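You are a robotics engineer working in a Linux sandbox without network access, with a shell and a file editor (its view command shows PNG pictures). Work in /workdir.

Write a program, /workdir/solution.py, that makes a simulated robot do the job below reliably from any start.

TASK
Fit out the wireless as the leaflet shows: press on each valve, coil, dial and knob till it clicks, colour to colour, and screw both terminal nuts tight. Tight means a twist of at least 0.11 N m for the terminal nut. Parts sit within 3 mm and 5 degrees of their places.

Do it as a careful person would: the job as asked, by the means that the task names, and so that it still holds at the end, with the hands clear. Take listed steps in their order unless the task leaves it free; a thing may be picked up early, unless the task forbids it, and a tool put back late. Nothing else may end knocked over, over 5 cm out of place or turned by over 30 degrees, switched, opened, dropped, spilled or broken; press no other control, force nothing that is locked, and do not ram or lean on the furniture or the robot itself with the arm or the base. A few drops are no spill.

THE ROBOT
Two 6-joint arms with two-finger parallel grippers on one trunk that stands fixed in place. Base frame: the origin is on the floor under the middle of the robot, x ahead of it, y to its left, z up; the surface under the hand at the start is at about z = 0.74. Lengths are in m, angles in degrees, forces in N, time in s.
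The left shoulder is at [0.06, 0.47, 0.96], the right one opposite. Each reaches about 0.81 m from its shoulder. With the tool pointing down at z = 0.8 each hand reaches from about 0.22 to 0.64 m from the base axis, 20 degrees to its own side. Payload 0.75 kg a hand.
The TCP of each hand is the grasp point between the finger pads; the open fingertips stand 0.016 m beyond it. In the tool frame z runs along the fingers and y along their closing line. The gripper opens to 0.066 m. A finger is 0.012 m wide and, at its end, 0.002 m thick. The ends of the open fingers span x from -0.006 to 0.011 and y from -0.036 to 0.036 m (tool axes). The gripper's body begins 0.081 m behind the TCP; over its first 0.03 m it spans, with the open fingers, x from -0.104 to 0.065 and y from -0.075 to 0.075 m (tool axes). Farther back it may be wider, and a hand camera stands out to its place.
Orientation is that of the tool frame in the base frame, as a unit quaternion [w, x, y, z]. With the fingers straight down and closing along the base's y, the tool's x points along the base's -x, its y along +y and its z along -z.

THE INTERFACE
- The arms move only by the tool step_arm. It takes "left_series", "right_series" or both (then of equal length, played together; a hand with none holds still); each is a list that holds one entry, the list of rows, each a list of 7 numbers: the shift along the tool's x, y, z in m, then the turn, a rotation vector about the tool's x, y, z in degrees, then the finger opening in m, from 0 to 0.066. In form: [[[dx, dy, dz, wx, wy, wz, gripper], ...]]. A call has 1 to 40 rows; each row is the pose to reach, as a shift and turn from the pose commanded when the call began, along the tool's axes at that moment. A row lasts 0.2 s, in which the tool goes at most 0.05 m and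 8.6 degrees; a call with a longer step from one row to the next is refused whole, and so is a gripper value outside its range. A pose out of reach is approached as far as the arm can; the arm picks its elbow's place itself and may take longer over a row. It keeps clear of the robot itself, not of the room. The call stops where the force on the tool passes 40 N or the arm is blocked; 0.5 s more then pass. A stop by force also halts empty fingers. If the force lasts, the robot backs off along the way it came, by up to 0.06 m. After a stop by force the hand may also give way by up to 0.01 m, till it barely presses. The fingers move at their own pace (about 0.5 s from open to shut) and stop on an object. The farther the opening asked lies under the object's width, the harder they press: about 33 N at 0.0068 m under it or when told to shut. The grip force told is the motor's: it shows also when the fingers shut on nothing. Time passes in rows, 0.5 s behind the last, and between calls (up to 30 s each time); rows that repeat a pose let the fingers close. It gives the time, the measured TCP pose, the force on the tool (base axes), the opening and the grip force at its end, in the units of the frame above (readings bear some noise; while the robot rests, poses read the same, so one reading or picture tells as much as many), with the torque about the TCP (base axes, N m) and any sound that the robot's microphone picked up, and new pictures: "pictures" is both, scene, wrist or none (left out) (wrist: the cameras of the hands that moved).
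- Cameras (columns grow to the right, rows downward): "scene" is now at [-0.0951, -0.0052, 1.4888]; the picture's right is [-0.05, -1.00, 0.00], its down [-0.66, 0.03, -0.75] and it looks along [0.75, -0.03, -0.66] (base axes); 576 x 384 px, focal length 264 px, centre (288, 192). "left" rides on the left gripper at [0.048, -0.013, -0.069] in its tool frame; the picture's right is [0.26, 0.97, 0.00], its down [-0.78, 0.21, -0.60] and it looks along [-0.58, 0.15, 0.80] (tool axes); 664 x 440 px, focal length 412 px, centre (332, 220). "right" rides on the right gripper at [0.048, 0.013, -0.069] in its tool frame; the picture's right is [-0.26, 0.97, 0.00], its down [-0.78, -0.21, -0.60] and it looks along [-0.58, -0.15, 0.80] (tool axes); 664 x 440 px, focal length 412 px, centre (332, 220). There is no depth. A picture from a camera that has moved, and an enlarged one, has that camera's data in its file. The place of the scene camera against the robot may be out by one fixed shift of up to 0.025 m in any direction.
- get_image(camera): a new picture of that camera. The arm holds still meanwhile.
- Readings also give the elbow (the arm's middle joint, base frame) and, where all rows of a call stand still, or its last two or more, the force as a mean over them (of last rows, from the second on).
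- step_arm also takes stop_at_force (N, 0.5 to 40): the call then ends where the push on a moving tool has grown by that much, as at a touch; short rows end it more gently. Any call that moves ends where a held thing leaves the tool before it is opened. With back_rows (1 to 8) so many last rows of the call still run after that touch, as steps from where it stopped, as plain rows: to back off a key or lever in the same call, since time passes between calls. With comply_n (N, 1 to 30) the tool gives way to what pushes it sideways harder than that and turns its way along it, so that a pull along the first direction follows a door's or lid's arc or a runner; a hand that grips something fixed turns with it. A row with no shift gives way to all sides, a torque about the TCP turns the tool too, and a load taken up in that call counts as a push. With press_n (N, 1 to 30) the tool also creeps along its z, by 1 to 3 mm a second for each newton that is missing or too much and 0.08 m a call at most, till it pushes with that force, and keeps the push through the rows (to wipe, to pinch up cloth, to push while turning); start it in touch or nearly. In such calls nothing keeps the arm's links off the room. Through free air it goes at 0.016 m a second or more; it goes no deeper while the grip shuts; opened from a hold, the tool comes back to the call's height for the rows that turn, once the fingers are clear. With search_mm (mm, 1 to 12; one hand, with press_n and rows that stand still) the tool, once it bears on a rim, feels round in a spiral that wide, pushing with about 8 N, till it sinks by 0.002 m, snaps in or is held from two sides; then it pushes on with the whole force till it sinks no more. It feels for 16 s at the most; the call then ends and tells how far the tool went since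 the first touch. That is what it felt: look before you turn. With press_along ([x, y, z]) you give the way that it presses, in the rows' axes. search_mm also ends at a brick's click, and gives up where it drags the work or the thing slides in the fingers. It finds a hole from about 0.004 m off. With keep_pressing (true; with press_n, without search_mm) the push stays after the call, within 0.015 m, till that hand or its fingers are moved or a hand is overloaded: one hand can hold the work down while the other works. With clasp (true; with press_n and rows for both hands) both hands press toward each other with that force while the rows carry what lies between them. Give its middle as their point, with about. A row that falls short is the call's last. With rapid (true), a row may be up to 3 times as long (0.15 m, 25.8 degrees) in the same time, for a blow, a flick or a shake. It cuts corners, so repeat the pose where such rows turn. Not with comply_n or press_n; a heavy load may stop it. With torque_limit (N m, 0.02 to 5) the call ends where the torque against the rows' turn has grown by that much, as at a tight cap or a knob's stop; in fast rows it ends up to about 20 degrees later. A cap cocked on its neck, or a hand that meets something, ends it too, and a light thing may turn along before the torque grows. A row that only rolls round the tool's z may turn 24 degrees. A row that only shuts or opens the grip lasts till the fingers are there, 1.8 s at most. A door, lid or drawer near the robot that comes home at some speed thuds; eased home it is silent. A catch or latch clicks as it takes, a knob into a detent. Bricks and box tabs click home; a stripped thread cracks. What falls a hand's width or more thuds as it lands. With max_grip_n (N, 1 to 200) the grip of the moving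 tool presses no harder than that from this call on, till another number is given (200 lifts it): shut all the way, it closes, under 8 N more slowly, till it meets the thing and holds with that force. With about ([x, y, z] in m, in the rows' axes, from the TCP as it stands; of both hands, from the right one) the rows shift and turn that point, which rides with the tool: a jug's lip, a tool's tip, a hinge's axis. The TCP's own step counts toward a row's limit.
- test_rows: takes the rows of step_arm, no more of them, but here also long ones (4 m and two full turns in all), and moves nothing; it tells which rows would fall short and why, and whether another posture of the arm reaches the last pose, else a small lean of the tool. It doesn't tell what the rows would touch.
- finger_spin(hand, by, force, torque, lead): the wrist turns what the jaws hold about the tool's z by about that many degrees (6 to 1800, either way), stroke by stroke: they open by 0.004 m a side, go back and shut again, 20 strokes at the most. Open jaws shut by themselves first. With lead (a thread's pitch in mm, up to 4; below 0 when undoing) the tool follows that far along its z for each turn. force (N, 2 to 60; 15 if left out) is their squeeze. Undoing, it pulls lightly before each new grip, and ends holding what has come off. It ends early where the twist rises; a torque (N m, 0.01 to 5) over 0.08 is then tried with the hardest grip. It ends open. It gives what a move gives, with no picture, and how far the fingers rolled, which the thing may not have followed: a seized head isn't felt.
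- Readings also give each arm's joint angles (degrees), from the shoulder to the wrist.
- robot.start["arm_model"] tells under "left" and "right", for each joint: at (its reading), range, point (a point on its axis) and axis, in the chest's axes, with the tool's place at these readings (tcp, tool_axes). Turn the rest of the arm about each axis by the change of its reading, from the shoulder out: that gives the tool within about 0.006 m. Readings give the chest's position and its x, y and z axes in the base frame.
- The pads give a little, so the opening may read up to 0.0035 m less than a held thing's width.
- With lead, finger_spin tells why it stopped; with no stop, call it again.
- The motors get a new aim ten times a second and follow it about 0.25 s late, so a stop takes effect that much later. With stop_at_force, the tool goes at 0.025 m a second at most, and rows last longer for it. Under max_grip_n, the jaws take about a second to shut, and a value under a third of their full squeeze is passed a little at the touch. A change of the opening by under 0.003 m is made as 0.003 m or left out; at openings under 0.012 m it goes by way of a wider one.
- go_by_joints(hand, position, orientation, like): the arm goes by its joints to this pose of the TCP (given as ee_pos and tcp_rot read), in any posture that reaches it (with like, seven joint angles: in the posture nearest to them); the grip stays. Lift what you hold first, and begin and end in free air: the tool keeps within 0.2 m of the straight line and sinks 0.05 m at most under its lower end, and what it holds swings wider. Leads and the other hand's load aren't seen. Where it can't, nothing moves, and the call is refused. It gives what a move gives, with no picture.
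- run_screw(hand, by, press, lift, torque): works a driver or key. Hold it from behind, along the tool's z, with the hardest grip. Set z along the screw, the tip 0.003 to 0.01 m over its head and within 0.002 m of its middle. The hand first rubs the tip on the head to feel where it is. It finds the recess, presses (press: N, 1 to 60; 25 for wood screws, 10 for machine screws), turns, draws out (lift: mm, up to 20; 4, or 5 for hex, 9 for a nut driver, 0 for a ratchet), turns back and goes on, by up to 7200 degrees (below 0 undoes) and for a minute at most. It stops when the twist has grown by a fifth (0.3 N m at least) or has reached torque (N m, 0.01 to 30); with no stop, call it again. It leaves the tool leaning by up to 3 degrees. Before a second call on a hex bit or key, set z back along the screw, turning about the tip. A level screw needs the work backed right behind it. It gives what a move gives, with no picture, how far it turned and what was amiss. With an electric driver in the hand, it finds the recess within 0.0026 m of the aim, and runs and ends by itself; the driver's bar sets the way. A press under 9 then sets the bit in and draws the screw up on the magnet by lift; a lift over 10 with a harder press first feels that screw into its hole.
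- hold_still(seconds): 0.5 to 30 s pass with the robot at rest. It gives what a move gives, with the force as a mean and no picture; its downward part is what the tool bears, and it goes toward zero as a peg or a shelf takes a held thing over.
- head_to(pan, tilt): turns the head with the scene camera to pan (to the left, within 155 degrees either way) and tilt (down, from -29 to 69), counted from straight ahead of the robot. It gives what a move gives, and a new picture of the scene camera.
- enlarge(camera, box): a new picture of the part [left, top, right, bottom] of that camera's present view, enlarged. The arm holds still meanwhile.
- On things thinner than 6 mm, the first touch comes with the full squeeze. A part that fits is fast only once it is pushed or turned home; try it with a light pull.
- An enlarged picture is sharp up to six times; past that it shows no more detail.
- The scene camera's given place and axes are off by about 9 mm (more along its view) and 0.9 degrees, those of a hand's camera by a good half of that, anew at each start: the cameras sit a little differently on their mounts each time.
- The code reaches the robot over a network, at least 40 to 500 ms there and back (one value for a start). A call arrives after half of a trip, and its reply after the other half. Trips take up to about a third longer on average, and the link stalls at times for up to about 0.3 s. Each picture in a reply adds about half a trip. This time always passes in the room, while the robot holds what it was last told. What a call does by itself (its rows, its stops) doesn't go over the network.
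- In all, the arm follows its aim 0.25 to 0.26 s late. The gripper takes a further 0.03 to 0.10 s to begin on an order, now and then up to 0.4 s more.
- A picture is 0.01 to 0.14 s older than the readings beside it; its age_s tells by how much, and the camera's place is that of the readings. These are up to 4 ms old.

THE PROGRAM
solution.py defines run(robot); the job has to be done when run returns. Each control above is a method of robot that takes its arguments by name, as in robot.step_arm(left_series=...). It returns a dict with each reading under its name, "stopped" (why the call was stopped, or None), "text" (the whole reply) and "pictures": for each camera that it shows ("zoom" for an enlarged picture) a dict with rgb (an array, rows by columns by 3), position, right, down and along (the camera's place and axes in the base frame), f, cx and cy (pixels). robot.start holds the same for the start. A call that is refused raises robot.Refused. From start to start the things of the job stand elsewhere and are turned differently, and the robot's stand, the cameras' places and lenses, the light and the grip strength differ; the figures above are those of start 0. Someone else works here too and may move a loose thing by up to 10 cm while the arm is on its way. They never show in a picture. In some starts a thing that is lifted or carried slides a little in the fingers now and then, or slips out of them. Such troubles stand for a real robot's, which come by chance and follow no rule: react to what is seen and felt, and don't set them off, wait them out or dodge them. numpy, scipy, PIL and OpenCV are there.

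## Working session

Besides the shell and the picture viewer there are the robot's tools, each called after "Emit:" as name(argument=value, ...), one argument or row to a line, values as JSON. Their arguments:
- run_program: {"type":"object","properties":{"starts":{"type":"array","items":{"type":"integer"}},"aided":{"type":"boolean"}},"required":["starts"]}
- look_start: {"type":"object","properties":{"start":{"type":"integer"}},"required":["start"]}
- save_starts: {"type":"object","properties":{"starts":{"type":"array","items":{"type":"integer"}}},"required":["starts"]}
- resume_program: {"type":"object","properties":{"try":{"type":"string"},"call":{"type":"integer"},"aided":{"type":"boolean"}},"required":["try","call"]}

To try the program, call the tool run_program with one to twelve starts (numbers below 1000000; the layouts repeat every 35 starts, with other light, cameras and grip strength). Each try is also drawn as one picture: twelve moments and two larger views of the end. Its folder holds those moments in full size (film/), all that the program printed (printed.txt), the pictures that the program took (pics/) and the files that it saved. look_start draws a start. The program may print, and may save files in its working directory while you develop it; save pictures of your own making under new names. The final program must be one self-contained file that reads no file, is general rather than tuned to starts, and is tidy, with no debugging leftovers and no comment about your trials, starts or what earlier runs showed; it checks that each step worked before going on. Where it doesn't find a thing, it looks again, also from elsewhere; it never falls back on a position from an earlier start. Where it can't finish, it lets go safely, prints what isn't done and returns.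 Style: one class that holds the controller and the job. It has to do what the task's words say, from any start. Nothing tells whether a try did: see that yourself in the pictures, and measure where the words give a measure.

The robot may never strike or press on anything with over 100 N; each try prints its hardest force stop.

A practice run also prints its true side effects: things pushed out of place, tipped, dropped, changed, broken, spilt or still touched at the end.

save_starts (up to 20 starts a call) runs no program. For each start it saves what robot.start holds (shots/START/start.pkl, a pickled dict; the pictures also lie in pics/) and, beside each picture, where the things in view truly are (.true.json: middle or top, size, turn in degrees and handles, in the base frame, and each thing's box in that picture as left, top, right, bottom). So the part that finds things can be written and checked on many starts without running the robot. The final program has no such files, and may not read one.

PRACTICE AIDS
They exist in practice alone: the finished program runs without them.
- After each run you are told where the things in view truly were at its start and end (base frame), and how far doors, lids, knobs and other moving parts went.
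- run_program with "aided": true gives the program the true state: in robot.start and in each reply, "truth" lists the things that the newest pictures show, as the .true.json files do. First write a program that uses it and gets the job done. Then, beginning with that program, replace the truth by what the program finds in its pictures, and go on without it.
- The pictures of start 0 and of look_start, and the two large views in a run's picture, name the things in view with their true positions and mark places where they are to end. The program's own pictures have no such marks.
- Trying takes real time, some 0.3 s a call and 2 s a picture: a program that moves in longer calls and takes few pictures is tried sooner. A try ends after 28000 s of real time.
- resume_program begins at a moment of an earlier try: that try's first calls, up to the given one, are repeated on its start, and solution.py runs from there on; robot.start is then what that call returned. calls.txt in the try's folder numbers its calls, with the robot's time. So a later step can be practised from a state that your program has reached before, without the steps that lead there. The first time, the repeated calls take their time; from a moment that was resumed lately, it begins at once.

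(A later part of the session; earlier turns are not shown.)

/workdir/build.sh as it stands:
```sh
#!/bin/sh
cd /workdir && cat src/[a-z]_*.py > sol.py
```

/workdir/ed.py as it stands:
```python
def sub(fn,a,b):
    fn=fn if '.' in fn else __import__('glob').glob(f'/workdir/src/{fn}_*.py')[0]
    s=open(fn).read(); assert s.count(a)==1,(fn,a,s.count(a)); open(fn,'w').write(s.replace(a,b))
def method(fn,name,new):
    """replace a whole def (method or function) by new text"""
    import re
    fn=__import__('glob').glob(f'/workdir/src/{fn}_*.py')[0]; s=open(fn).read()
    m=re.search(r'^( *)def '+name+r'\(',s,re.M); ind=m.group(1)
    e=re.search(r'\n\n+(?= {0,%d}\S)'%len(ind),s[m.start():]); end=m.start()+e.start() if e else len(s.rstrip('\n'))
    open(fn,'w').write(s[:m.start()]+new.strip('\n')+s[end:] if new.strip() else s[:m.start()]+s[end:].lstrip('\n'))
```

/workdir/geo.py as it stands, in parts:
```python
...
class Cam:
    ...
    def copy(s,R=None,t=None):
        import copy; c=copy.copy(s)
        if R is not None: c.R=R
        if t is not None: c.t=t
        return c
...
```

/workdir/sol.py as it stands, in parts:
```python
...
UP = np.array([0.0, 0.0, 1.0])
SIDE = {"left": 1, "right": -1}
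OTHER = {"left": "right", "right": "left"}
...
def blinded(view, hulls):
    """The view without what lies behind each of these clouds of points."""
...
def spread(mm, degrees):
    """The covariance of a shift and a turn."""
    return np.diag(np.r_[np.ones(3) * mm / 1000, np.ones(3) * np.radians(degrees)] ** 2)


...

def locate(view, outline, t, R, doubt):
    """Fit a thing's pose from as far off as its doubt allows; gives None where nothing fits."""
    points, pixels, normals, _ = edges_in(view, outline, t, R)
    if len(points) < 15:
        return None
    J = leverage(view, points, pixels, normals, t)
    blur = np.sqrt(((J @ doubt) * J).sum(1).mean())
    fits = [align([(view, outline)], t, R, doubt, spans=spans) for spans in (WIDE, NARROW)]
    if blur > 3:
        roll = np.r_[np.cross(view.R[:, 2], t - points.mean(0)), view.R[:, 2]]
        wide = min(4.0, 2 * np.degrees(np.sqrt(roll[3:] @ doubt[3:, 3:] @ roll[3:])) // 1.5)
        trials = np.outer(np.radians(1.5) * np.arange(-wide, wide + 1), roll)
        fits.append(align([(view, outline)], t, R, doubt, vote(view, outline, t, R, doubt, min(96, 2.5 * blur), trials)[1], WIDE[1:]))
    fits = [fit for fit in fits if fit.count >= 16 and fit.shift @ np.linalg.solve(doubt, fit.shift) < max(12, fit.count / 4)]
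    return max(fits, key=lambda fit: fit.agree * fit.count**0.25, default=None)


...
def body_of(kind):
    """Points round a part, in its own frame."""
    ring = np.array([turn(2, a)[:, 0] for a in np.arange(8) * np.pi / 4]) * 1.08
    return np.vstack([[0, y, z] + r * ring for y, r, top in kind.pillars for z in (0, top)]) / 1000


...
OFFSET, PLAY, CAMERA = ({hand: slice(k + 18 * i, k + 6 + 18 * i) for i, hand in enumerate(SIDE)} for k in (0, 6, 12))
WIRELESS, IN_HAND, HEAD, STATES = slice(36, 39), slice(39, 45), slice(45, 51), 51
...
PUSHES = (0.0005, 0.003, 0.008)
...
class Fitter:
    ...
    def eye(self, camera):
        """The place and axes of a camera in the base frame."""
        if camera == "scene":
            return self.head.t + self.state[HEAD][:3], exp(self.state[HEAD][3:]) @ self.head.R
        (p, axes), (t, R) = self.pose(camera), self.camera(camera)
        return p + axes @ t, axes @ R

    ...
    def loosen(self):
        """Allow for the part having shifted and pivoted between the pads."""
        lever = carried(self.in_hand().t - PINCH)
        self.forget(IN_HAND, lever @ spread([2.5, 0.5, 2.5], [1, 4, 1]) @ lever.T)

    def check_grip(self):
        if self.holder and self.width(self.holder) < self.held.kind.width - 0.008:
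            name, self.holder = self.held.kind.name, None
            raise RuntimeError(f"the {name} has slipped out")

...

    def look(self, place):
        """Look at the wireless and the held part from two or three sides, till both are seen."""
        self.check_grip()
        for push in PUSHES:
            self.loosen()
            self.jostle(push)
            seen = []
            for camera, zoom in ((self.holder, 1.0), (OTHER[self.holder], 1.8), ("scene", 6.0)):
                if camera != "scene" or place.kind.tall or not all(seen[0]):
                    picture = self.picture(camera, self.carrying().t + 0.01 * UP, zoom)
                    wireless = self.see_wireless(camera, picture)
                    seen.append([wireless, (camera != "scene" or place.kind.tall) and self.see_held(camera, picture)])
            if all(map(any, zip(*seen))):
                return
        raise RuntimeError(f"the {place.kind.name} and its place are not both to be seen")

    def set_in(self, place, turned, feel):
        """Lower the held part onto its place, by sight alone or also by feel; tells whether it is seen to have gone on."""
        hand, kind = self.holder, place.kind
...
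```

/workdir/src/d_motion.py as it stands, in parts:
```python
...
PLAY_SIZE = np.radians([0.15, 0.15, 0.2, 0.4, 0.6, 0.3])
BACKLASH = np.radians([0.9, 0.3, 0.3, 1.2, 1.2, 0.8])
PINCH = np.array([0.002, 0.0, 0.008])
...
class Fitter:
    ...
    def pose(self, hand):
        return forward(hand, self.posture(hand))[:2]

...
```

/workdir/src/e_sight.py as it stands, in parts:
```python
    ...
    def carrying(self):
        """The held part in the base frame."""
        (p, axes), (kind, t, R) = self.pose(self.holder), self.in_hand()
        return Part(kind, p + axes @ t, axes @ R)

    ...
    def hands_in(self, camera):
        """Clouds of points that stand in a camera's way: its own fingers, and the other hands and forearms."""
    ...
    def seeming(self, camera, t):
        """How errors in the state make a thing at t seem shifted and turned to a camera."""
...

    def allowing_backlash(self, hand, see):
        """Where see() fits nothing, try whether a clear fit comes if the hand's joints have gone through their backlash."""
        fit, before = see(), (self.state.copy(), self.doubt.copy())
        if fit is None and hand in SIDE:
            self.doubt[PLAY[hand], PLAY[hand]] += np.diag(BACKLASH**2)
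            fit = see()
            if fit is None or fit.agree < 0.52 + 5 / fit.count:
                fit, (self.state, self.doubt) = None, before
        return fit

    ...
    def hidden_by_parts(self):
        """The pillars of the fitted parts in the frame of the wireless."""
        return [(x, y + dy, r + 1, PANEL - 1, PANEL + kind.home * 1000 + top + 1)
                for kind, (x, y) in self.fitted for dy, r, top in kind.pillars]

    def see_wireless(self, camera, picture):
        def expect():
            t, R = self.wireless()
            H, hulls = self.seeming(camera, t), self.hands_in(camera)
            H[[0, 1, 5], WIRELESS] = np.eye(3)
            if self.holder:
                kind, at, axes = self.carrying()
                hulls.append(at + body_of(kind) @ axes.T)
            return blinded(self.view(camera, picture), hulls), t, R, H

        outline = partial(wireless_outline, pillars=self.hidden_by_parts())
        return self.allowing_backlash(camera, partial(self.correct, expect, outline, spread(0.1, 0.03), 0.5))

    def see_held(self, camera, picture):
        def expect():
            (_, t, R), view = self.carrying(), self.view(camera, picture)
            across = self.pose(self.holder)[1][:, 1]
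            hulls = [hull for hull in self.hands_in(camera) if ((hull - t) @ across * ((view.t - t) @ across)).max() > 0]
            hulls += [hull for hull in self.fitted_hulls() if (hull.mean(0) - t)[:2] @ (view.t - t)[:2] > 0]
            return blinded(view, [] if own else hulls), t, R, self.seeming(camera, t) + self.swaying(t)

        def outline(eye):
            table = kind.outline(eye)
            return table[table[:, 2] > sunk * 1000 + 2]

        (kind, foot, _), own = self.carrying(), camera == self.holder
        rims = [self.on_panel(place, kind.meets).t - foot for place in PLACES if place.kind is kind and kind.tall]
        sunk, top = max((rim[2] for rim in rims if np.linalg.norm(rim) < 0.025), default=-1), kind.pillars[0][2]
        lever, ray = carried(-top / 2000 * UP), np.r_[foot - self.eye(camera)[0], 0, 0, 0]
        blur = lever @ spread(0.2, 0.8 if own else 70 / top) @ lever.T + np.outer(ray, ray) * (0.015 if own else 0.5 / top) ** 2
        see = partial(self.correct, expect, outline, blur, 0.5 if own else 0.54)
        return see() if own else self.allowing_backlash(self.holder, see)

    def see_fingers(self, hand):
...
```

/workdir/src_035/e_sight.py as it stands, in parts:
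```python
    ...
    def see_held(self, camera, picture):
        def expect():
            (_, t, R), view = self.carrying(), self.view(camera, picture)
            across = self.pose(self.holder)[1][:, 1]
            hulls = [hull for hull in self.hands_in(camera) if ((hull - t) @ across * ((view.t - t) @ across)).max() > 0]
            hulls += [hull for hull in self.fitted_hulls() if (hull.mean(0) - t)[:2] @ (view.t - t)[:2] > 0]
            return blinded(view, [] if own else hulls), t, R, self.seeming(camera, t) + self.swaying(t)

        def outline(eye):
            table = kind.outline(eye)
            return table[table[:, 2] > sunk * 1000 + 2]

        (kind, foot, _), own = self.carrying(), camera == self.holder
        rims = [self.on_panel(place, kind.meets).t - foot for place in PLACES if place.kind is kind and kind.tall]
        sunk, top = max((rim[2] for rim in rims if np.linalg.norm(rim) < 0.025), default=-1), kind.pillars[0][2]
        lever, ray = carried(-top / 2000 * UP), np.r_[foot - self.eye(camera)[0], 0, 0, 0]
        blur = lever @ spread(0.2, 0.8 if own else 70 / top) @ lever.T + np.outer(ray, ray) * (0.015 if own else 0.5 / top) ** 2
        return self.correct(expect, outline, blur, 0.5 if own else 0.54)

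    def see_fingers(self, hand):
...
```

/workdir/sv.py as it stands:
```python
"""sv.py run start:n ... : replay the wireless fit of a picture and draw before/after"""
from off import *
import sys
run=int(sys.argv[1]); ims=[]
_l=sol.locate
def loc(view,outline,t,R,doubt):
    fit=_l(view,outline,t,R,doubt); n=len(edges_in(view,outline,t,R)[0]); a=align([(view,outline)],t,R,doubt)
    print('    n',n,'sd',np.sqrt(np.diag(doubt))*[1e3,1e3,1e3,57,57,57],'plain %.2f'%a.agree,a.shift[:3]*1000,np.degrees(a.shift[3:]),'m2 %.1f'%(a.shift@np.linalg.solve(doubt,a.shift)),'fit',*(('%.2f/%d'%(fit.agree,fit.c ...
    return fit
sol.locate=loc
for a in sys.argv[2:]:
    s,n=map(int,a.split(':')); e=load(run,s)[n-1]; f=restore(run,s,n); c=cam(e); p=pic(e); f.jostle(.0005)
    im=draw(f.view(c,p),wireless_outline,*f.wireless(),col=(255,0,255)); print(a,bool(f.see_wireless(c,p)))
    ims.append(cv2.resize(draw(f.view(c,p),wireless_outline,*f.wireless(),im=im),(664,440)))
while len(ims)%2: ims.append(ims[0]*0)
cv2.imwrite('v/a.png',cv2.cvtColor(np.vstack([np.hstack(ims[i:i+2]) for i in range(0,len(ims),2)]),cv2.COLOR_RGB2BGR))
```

View /workdir/v/a.png

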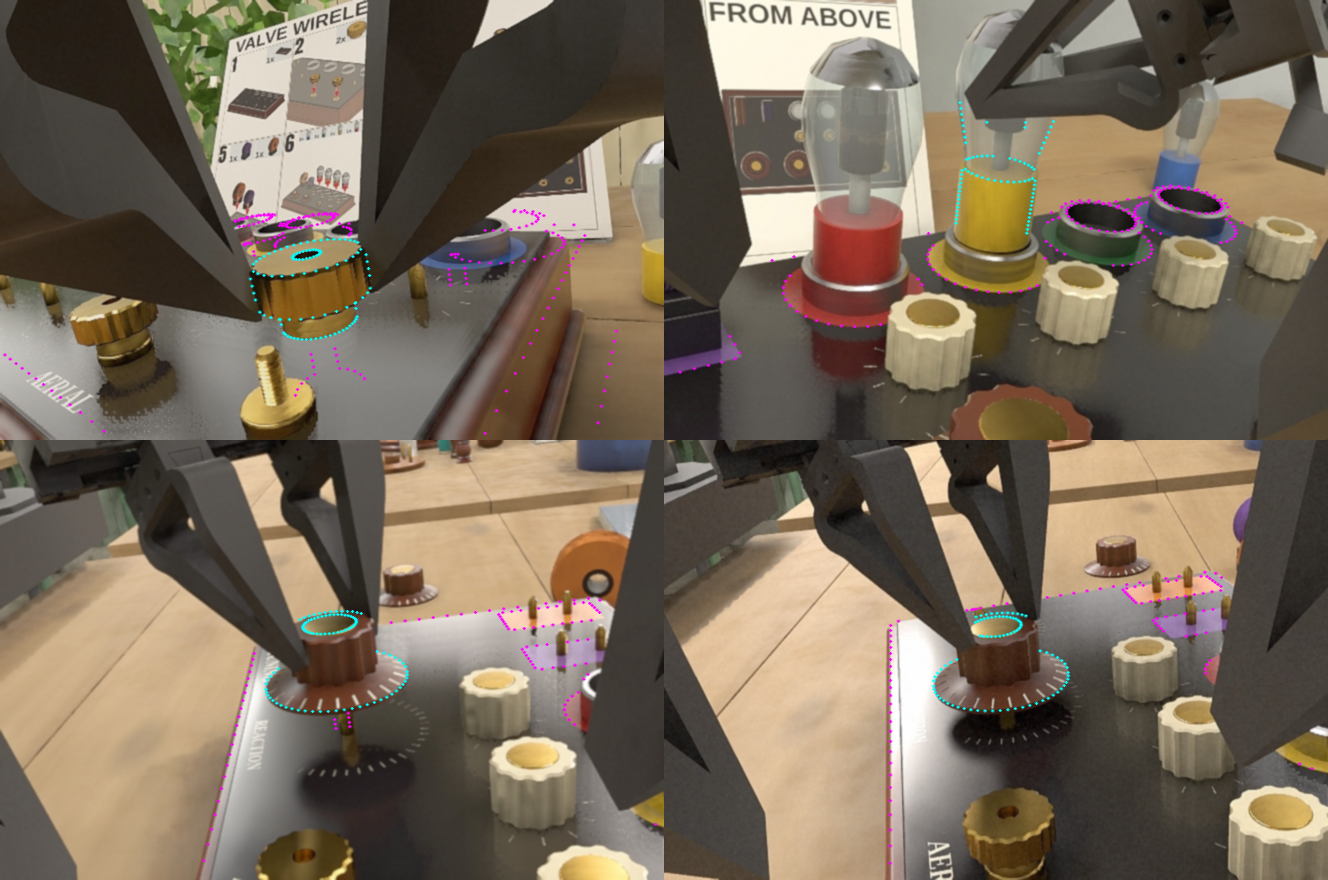

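```bash
cd /workdir && python - <<'EOF'
from ed import *
method('e','allowing_backlash','')
method('e','correct','''
    def correct(self, expect, outline, blur, agree, least=16):
        """Fit that many points of an outline and take the result into the state; a surprising fit has to agree better.

        expect() gives the view, the thing's pose, and how errors in the state bear on that pose.
        """
        before = self.state.copy()
        for final in (False, True):
            view, t, R, H = expect()
            expected = H @ self.doubt @ H.T + blur
            fit, firm = locate(view, outline, t, R, expected * 4, least), np.linalg.inv(expected)
            if fit is None or fit.agree < agree + min(0.15, 0.006 * fit.shift @ firm @ fit.shift):
                self.state = before
                return None
            gain = self.doubt @ H.T @ firm
            self.state += gain @ fit.shift
            if final or np.abs(fit.shift * [1, 1, 1, 0.2, 0.2, 0.2]).max() < 0.006:
                self.doubt -= gain @ (expected - np.linalg.inv(fit.weight / 4 + firm)) @ gain.T
                return fit
''')
method('e','see_wireless','''
    def see_wireless(self, camera, picture):
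        """Fit the wireless to a picture; failing that, try whether the arm's waist has gone through its backlash."""

        def expect():
            t, R = self.wireless()
            H, hulls = self.seeming(camera, t), self.hands_in(camera)
            H[[0, 1, 5], WIRELESS] = np.eye(3)
            if self.holder:
                kind, at, axes = self.carrying()
                hulls.append(at + body_of(kind) @ axes.T)
            return blinded(self.view(camera, picture), hulls), t, R, H

        see = partial(self.correct, expect, partial(wireless_outline, pillars=self.hidden_by_parts()), spread(0.1, 0.03))
        fit = see(0.5)
        for swing in BACKLASH if camera in SIDE and fit is None else ():
            self.state[PLAY[camera].start] += swing
            if fit := see(0.56, 60):
                break
            self.state[PLAY[camera].start] -= swing
        return fit
''')
sub('e','''        see = partial(self.correct, expect, outline, blur, 0.5 if own else 0.54)
        return see() if own else self.allowing_backlash(self.holder, see)
''','''        return self.correct(expect, outline, blur, 0.5 if own else 0.54)
''')
sub('d',"BACKLASH = np.radians([0.9, 0.3, 0.3, 1.2, 1.2, 0.8])","BACKLASH = np.radians([0.7, -0.7, 1.4, -1.4, 2.1, -2.1])")
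sub('b','''def locate(view, outline, t, R, doubt):
    """Fit a thing's pose from as far off as its doubt allows; gives None where nothing fits."""''','''def locate(view, outline, t, R, doubt, least):
    """Fit a thing's pose from as far off as its doubt allows; gives None unless that many of its points fit."""''')
sub('b',"if len(points) < 15:","if len(points) < least:")
sub('b',"fit.count >= 16 and","fit.count >= least and")
method('h','look','''
    def look(self, place):
        """Look at the wireless and the held part from two or three sides, till a camera sees both."""
        self.check_grip()
        for push in PUSHES:
            self.loosen()
            self.jostle(push, self.holder)
            seen = []
            for camera, zoom in ((self.holder, 1.0), (OTHER[self.holder], 1.8), ("scene", 6.0)):
                if camera != "scene" or place.kind.tall or not all(seen[0]):
                    picture = self.picture(camera, self.carrying().t + 0.01 * UP, zoom)
                    wireless = self.see_wireless(camera, picture)
                    seen.append([wireless, (camera != "scene" or place.kind.tall) and self.see_held(camera, picture)])
            if any(map(all, seen)):
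                return
        if not all(map(any, zip(*seen))):
            raise RuntimeError(f"the {place.kind.name} and its place are not both to be seen")
''')
method('e','jostle','''
    def jostle(self, by, hand):
        """Allow for the wireless and a hand having been pushed by about that much."""
        self.doubt[WIRELESS, WIRELESS] += np.diag([by, by, 4 * by]) ** 2
        self.doubt[PLAY[hand], PLAY[hand]] += np.eye(6) * by**2
''')
sub('h',"self.jostle(push)\n            if self.see","self.jostle(push, hand)\n            if self.see")
for f in ('lv.py','sv.py'):
    s=open(f).read().replace('def loc(view,outline,t,R,doubt):','def loc(view,outline,t,R,doubt,least):').replace('_l(view,outline,t,R,doubt)','_l(view,outline,t,R,doubt,least)').replace('f.jostle(.0005)','f.jostle(.0005,c)'); open(f,'w').write(s)
EOF
./build.sh; export OMP_NUM_THREADS=1 OPENBLAS_NUM_THREADS=1;  HF=H35.pkl LIM=2.2 python lb.py
```

```text
('coil', 'in') 22 mean [ 0.41  0.54 -0.53  0.19] sd [0.77 0.52 0.25 0.33] >2: 0
('coil', 'over') 46 mean [ 0.33  0.7  -0.46  0.13] sd [0.74 0.68 0.31 0.39] >2: 1
('dial', 'in') 24 mean [-0.17  0.19  0.42 -0.51] sd [0.64 0.58 0.48 0.63] >2: 0
('dial', 'over') 52 mean [ 0.06  0.06 -0.13 -0.52] sd [0.89 0.55 0.64 0.71] >2: 2
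('knob', 'in') 44 mean [-0.08  0.05  0.4  -0.47] sd [0.61 0.43 0.35 0.77] >2: 0
('knob', 'over') 92 mean [ 0.1   0.15  0.39 -0.38] sd [0.59 0.49 0.31 0.87] >2: 0
('nut', 'in') 24 mean [-0.26  0.19  0.38  0.36] sd [0.94 0.87 0.5  0.52] >2: 1
('nut', 'over') 60 mean [-0.11 -0.08  0.26 -0.41] sd [0.64 0.61 0.41 0.51] >2: 1
('valve', 'in') 46 mean [ 0.25 -0.05  0.07  0.06] sd [0.94 0.8  0.42 0.44] >2: 2
('valve', 'over') 104 mean [0.1  0.   0.17 0.06] sd [0.71 0.67 0.34 0.47] >2: 3
35 100 197 terminal nut err [-3.8  4.1  2.2] true [ 7.6 -9.9 -5.8] tilt 0.7/1 r W- H0.78/106 l W0.78 H0.79/48
35 100 212 terminal nut err [-1.1 -3.2 -1.6] true [-2.3  4.1 -0. ] tilt 1.4/2 r W- H0.75/108 l W0.71 H0.74/82 s W0.82 H-
35 92 596 yellow valve err [-3.4  1.8  0.6] true [ 1.9  0.7 -1.8] tilt 1.3/1 r W- H0.72/47 l W0.76 H- s W0.85 H-
35 92 603 yellow valve err [-2.7 -0.5  0.8] true [ 5.9 -5.2  5. ] tilt 1.0/1 r W- H0.72/47 l W0.69 H0.79/105 s W0.78 H-
35 94 610 red valve err [ 1.1 -2.8 -0.5] true [ 1.1  2.6 -6. ] tilt 2.0/2 r W- H0.77/70 l W0.80 H0.71/65 s W0.79 H-
35 102 399 dial err [ 2.2 -0.5 -0.8] true [-2.7  1.  10.5] tilt 2.2/3 l W0.70 H0.69/96 r W0.78 H0.70/93
35 84 455 dial err [ 2.2 -0.5 -1.2] true [-3.6  0.  15.7] tilt 0.8/1 l W0.68 H0.71/83 r W0.70 H0.65/95
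```

```bash
cd /workdir && python - <<'EOF'
from ed import *
sub('e',"min(0.15, 0.006 * fit.shift @ firm @ fit.shift)","min(0.15, 10 / fit.count, 0.006 * fit.shift @ firm @ fit.shift)")
EOF
./build.sh; export OMP_NUM_THREADS=1 OPENBLAS_NUM_THREADS=1;  HF=H35.pkl LIM=2.2 python lb.py nut dial valve | tail -7; LIM=2.2 python lb.py | tail -7; HF=H35.pkl python lv.py 92:597 92:604 94:611 92:598 | awk '!s[$0]++' | cut -c1-130
```

```text
('valve', 'over') 104 mean [0.1  0.   0.17 0.06] sd [0.71 0.67 0.34 0.47] >2: 3
35 100 197 terminal nut err [-2.2  0.8  0.4] true [ 7.7 -9.9 -5.8] tilt 1.1/1 r W0.65 H0.78/106 l W0.78 H0.77/54
35 92 596 yellow valve err [-3.4  1.8  0.6] true [ 1.9  0.7 -1.8] tilt 1.3/1 r W- H0.72/47 l W0.76 H- s W0.85 H-
35 92 603 yellow valve err [-2.7 -0.5  0.8] true [ 5.9 -5.2  5. ] tilt 1.0/1 r W- H0.72/47 l W0.69 H0.79/105 s W0.78 H-
35 94 610 red valve err [ 1.1 -2.8 -0.5] true [ 1.1  2.6 -6. ] tilt 2.0/2 r W- H0.77/70 l W0.80 H0.71/65 s W0.79 H-
35 102 399 dial err [ 2.2 -0.5 -0.8] true [-2.7  1.  10.5] tilt 2.2/3 l W0.70 H0.69/96 r W0.78 H0.70/93
35 84 455 dial err [ 2.2 -0.5 -1.2] true [-3.6  0.  15.7] tilt 0.8/1 l W0.68 H0.71/83 r W0.70 H0.65/95
('valve', 'over') 118 mean [ 0.31 -0.07  0.07  0.  ] sd [0.99 0.78 0.5  0.73] >2: 5
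33 48 610 red valve err [ 2.4 -1.1 -0. ] true [-0.1  0.3 -7.8] tilt 1.6/1 r W- H0.76/65 l W0.79 H- s W0.84 H-
33 51 431 dial err [ 2.2 -0.9 -0.9] true [-4.6  3.3 17.5] tilt 0.3/0 l W0.70 H0.68/79 r W0.72 H0.66/93
33 51 585 red valve err [ 2.6 -1.9 -1. ] true [-2.   3.7  6. ] tilt 0.7/3 r W- H0.70/40 l W0.53 H0.76/77 s W0.80 H-
33 51 648 yellow valve err [ 2.3 -0.6 -0.2] true [-1.1 -0.6 -8.8] tilt 0.3/0 r W- H0.73/43 l W0.69 H0.76/60 s W0.85 H-
33 63 552 red valve err [ 3.2 -2.  -1.7] true [-7.8 -0.4 14. ] tilt 2.2/1 r W- H0.77/68 l W0.67 H0.71/80 s W0.78 H-
33 63 557 red valve err [ 2.4 -1.4 -0.2] true [-2.8  0.5  6. ] tilt 0.5/3 r W- H0.77/68 l W0.66 H0.74/76 s W0.77 H-
92 596 right W
    n 0 plain 0.00 [0. 0. 0.] fit
  H
    n 47 plain 0.72 [-0.5 -1.4 -0.2] fit 0.72/47 [-0.7 -1.5 -0.1] [-1.6  0.6 -0. ] m2 0.2
92 597 left W
    n 173 plain 0.76 [-0.1  0.2 -0.2] fit 0.76/172 [-0.1  0.2 -0.2] [ 0.1  0.1 -0.1] m2 0.2
    n 71 plain 0.61 [ 6.3 -4.9 -2.3] fit 0.61/71 [ 6.3 -4.9 -2.3] [ 0.7  0.8 -0.5] m2 5.0
92 603 right W
    n 47 plain 0.72 [-1.5 -1.3  0.4] fit 0.72/47 [-1.5 -1.3  0.4] [-1.4  1.3 -0.1] m2 0.1
92 604 left W
    n 145 plain 0.69 [0.4 0.5 0.1] fit 0.69/147 [0.4 0.6 0.1] [-0.1 -0.1  0. ] m2 0.2
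    n 105 plain 0.78 [ 8.1 -4.1 -1.5] fit 0.78/107 [ 8.1 -4.1 -1.5] [ 0.8 -0.9 -0.6] m2 4.4
    n 105 plain 0.79 [ 3.5 -0.1 -1.1] fit 0.79/105 [ 3.5 -0.1 -1.1] [ 0.3 -0.1 -0.1] m2 0.6
94 610 right W
    n 6 plain 0.13 [0. 0. 0.] fit
    n 70 plain 0.77 [-0.1 -0.7  0.1] fit 0.77/70 [-0.1 -0.7  0.1] [-0.7  0.   0. ] m2 0.1
94 611 left W
    n 164 plain 0.80 [ 0.2 -0.1 -0. ] fit 0.80/162 [ 0.2 -0.1 -0. ] [-0.  -0.  -0.1] m2 0.1
    n 63 plain 0.70 [ 0.7 -0.9 -1.4] fit 0.71/65 [ 0.7 -0.9 -1.5] [ 0.4  0.3 -0.1] m2 0.2
92 598 scene W
    n 63 plain 0.85 [ 0.4  0.1 -0. ] fit 0.85/63 [ 0.4  0.1 -0. ] [ 0. -0.  0.] m2 0.2
    n 5 plain 0.86 [-0.8 -2.2 -0.3] fit
```

```bash
cd /workdir; ls; wc -l src/*.py; cat build.sh; cat devsol.py
```

```text
D.pkl
H33.pkl
H35.pkl
M.pkl
M10.pkl
S.pkl
S10.pkl
V.pkl
__pycache__
ba.py
ba2.py
build.sh
c1.py
core.py
dev.py
dev2.py
devsol.py
dv.py
ed.py
f1.py
f2.py
f3.py
f4.py
geo.py
hb.py
hf.py
hs.py
hv.py
jump.py
k1.py
k2.py
k3.py
k4.py
k5.py
k6.py
k7.py
kin.py
lay.py
lb.py
le.py
lg.py
looks.pkl
lv.py
mont.py
o1.txt
o2.txt
off.py
p1.py
p2.py
pics
ps.py
q1.py
q10.py
q2.py
q3.py
q4.py
q5.py
q6.py
q7.py
q8.py
q9.py
r1.py
r2.py
rr.sh
runs
safe_034.py
sh.py
shapes.py
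shots
sight.py
sol.py
solution.py
src
src_029
src_030
src_035
st.py
start0
sv.py
t1.py
t10.py
t11.py
t12.py
t13.py
t14.py
t15.py
t2.py
t3.py
t4.py
t5.py
t6.py
t7.py
t8.py
t9.py
tr.sh
u1.py
u2.py
u3.py
u4.py
u5.py
v
vis.py
w1.py
w2.py
w3.py
w4.py
w5.py
w6.py
xp.py
  189 src/a_arm.py
  150 src/b_vis.py
  212 src/c_shapes.py
  241 src/d_motion.py
  207 src/e_sight.py
   81 src/f_find.py
   99 src/g_plan.py
  311 src/h_job.py
    3 src/z_run.py
 1493 total
#!/bin/sh
cd /workdir && cat src/[a-z]_*.py > sol.py
import sys; sys.path.insert(0,'/workdir')
from dev2 import *
def run(robot): Dev(robot).run()
```

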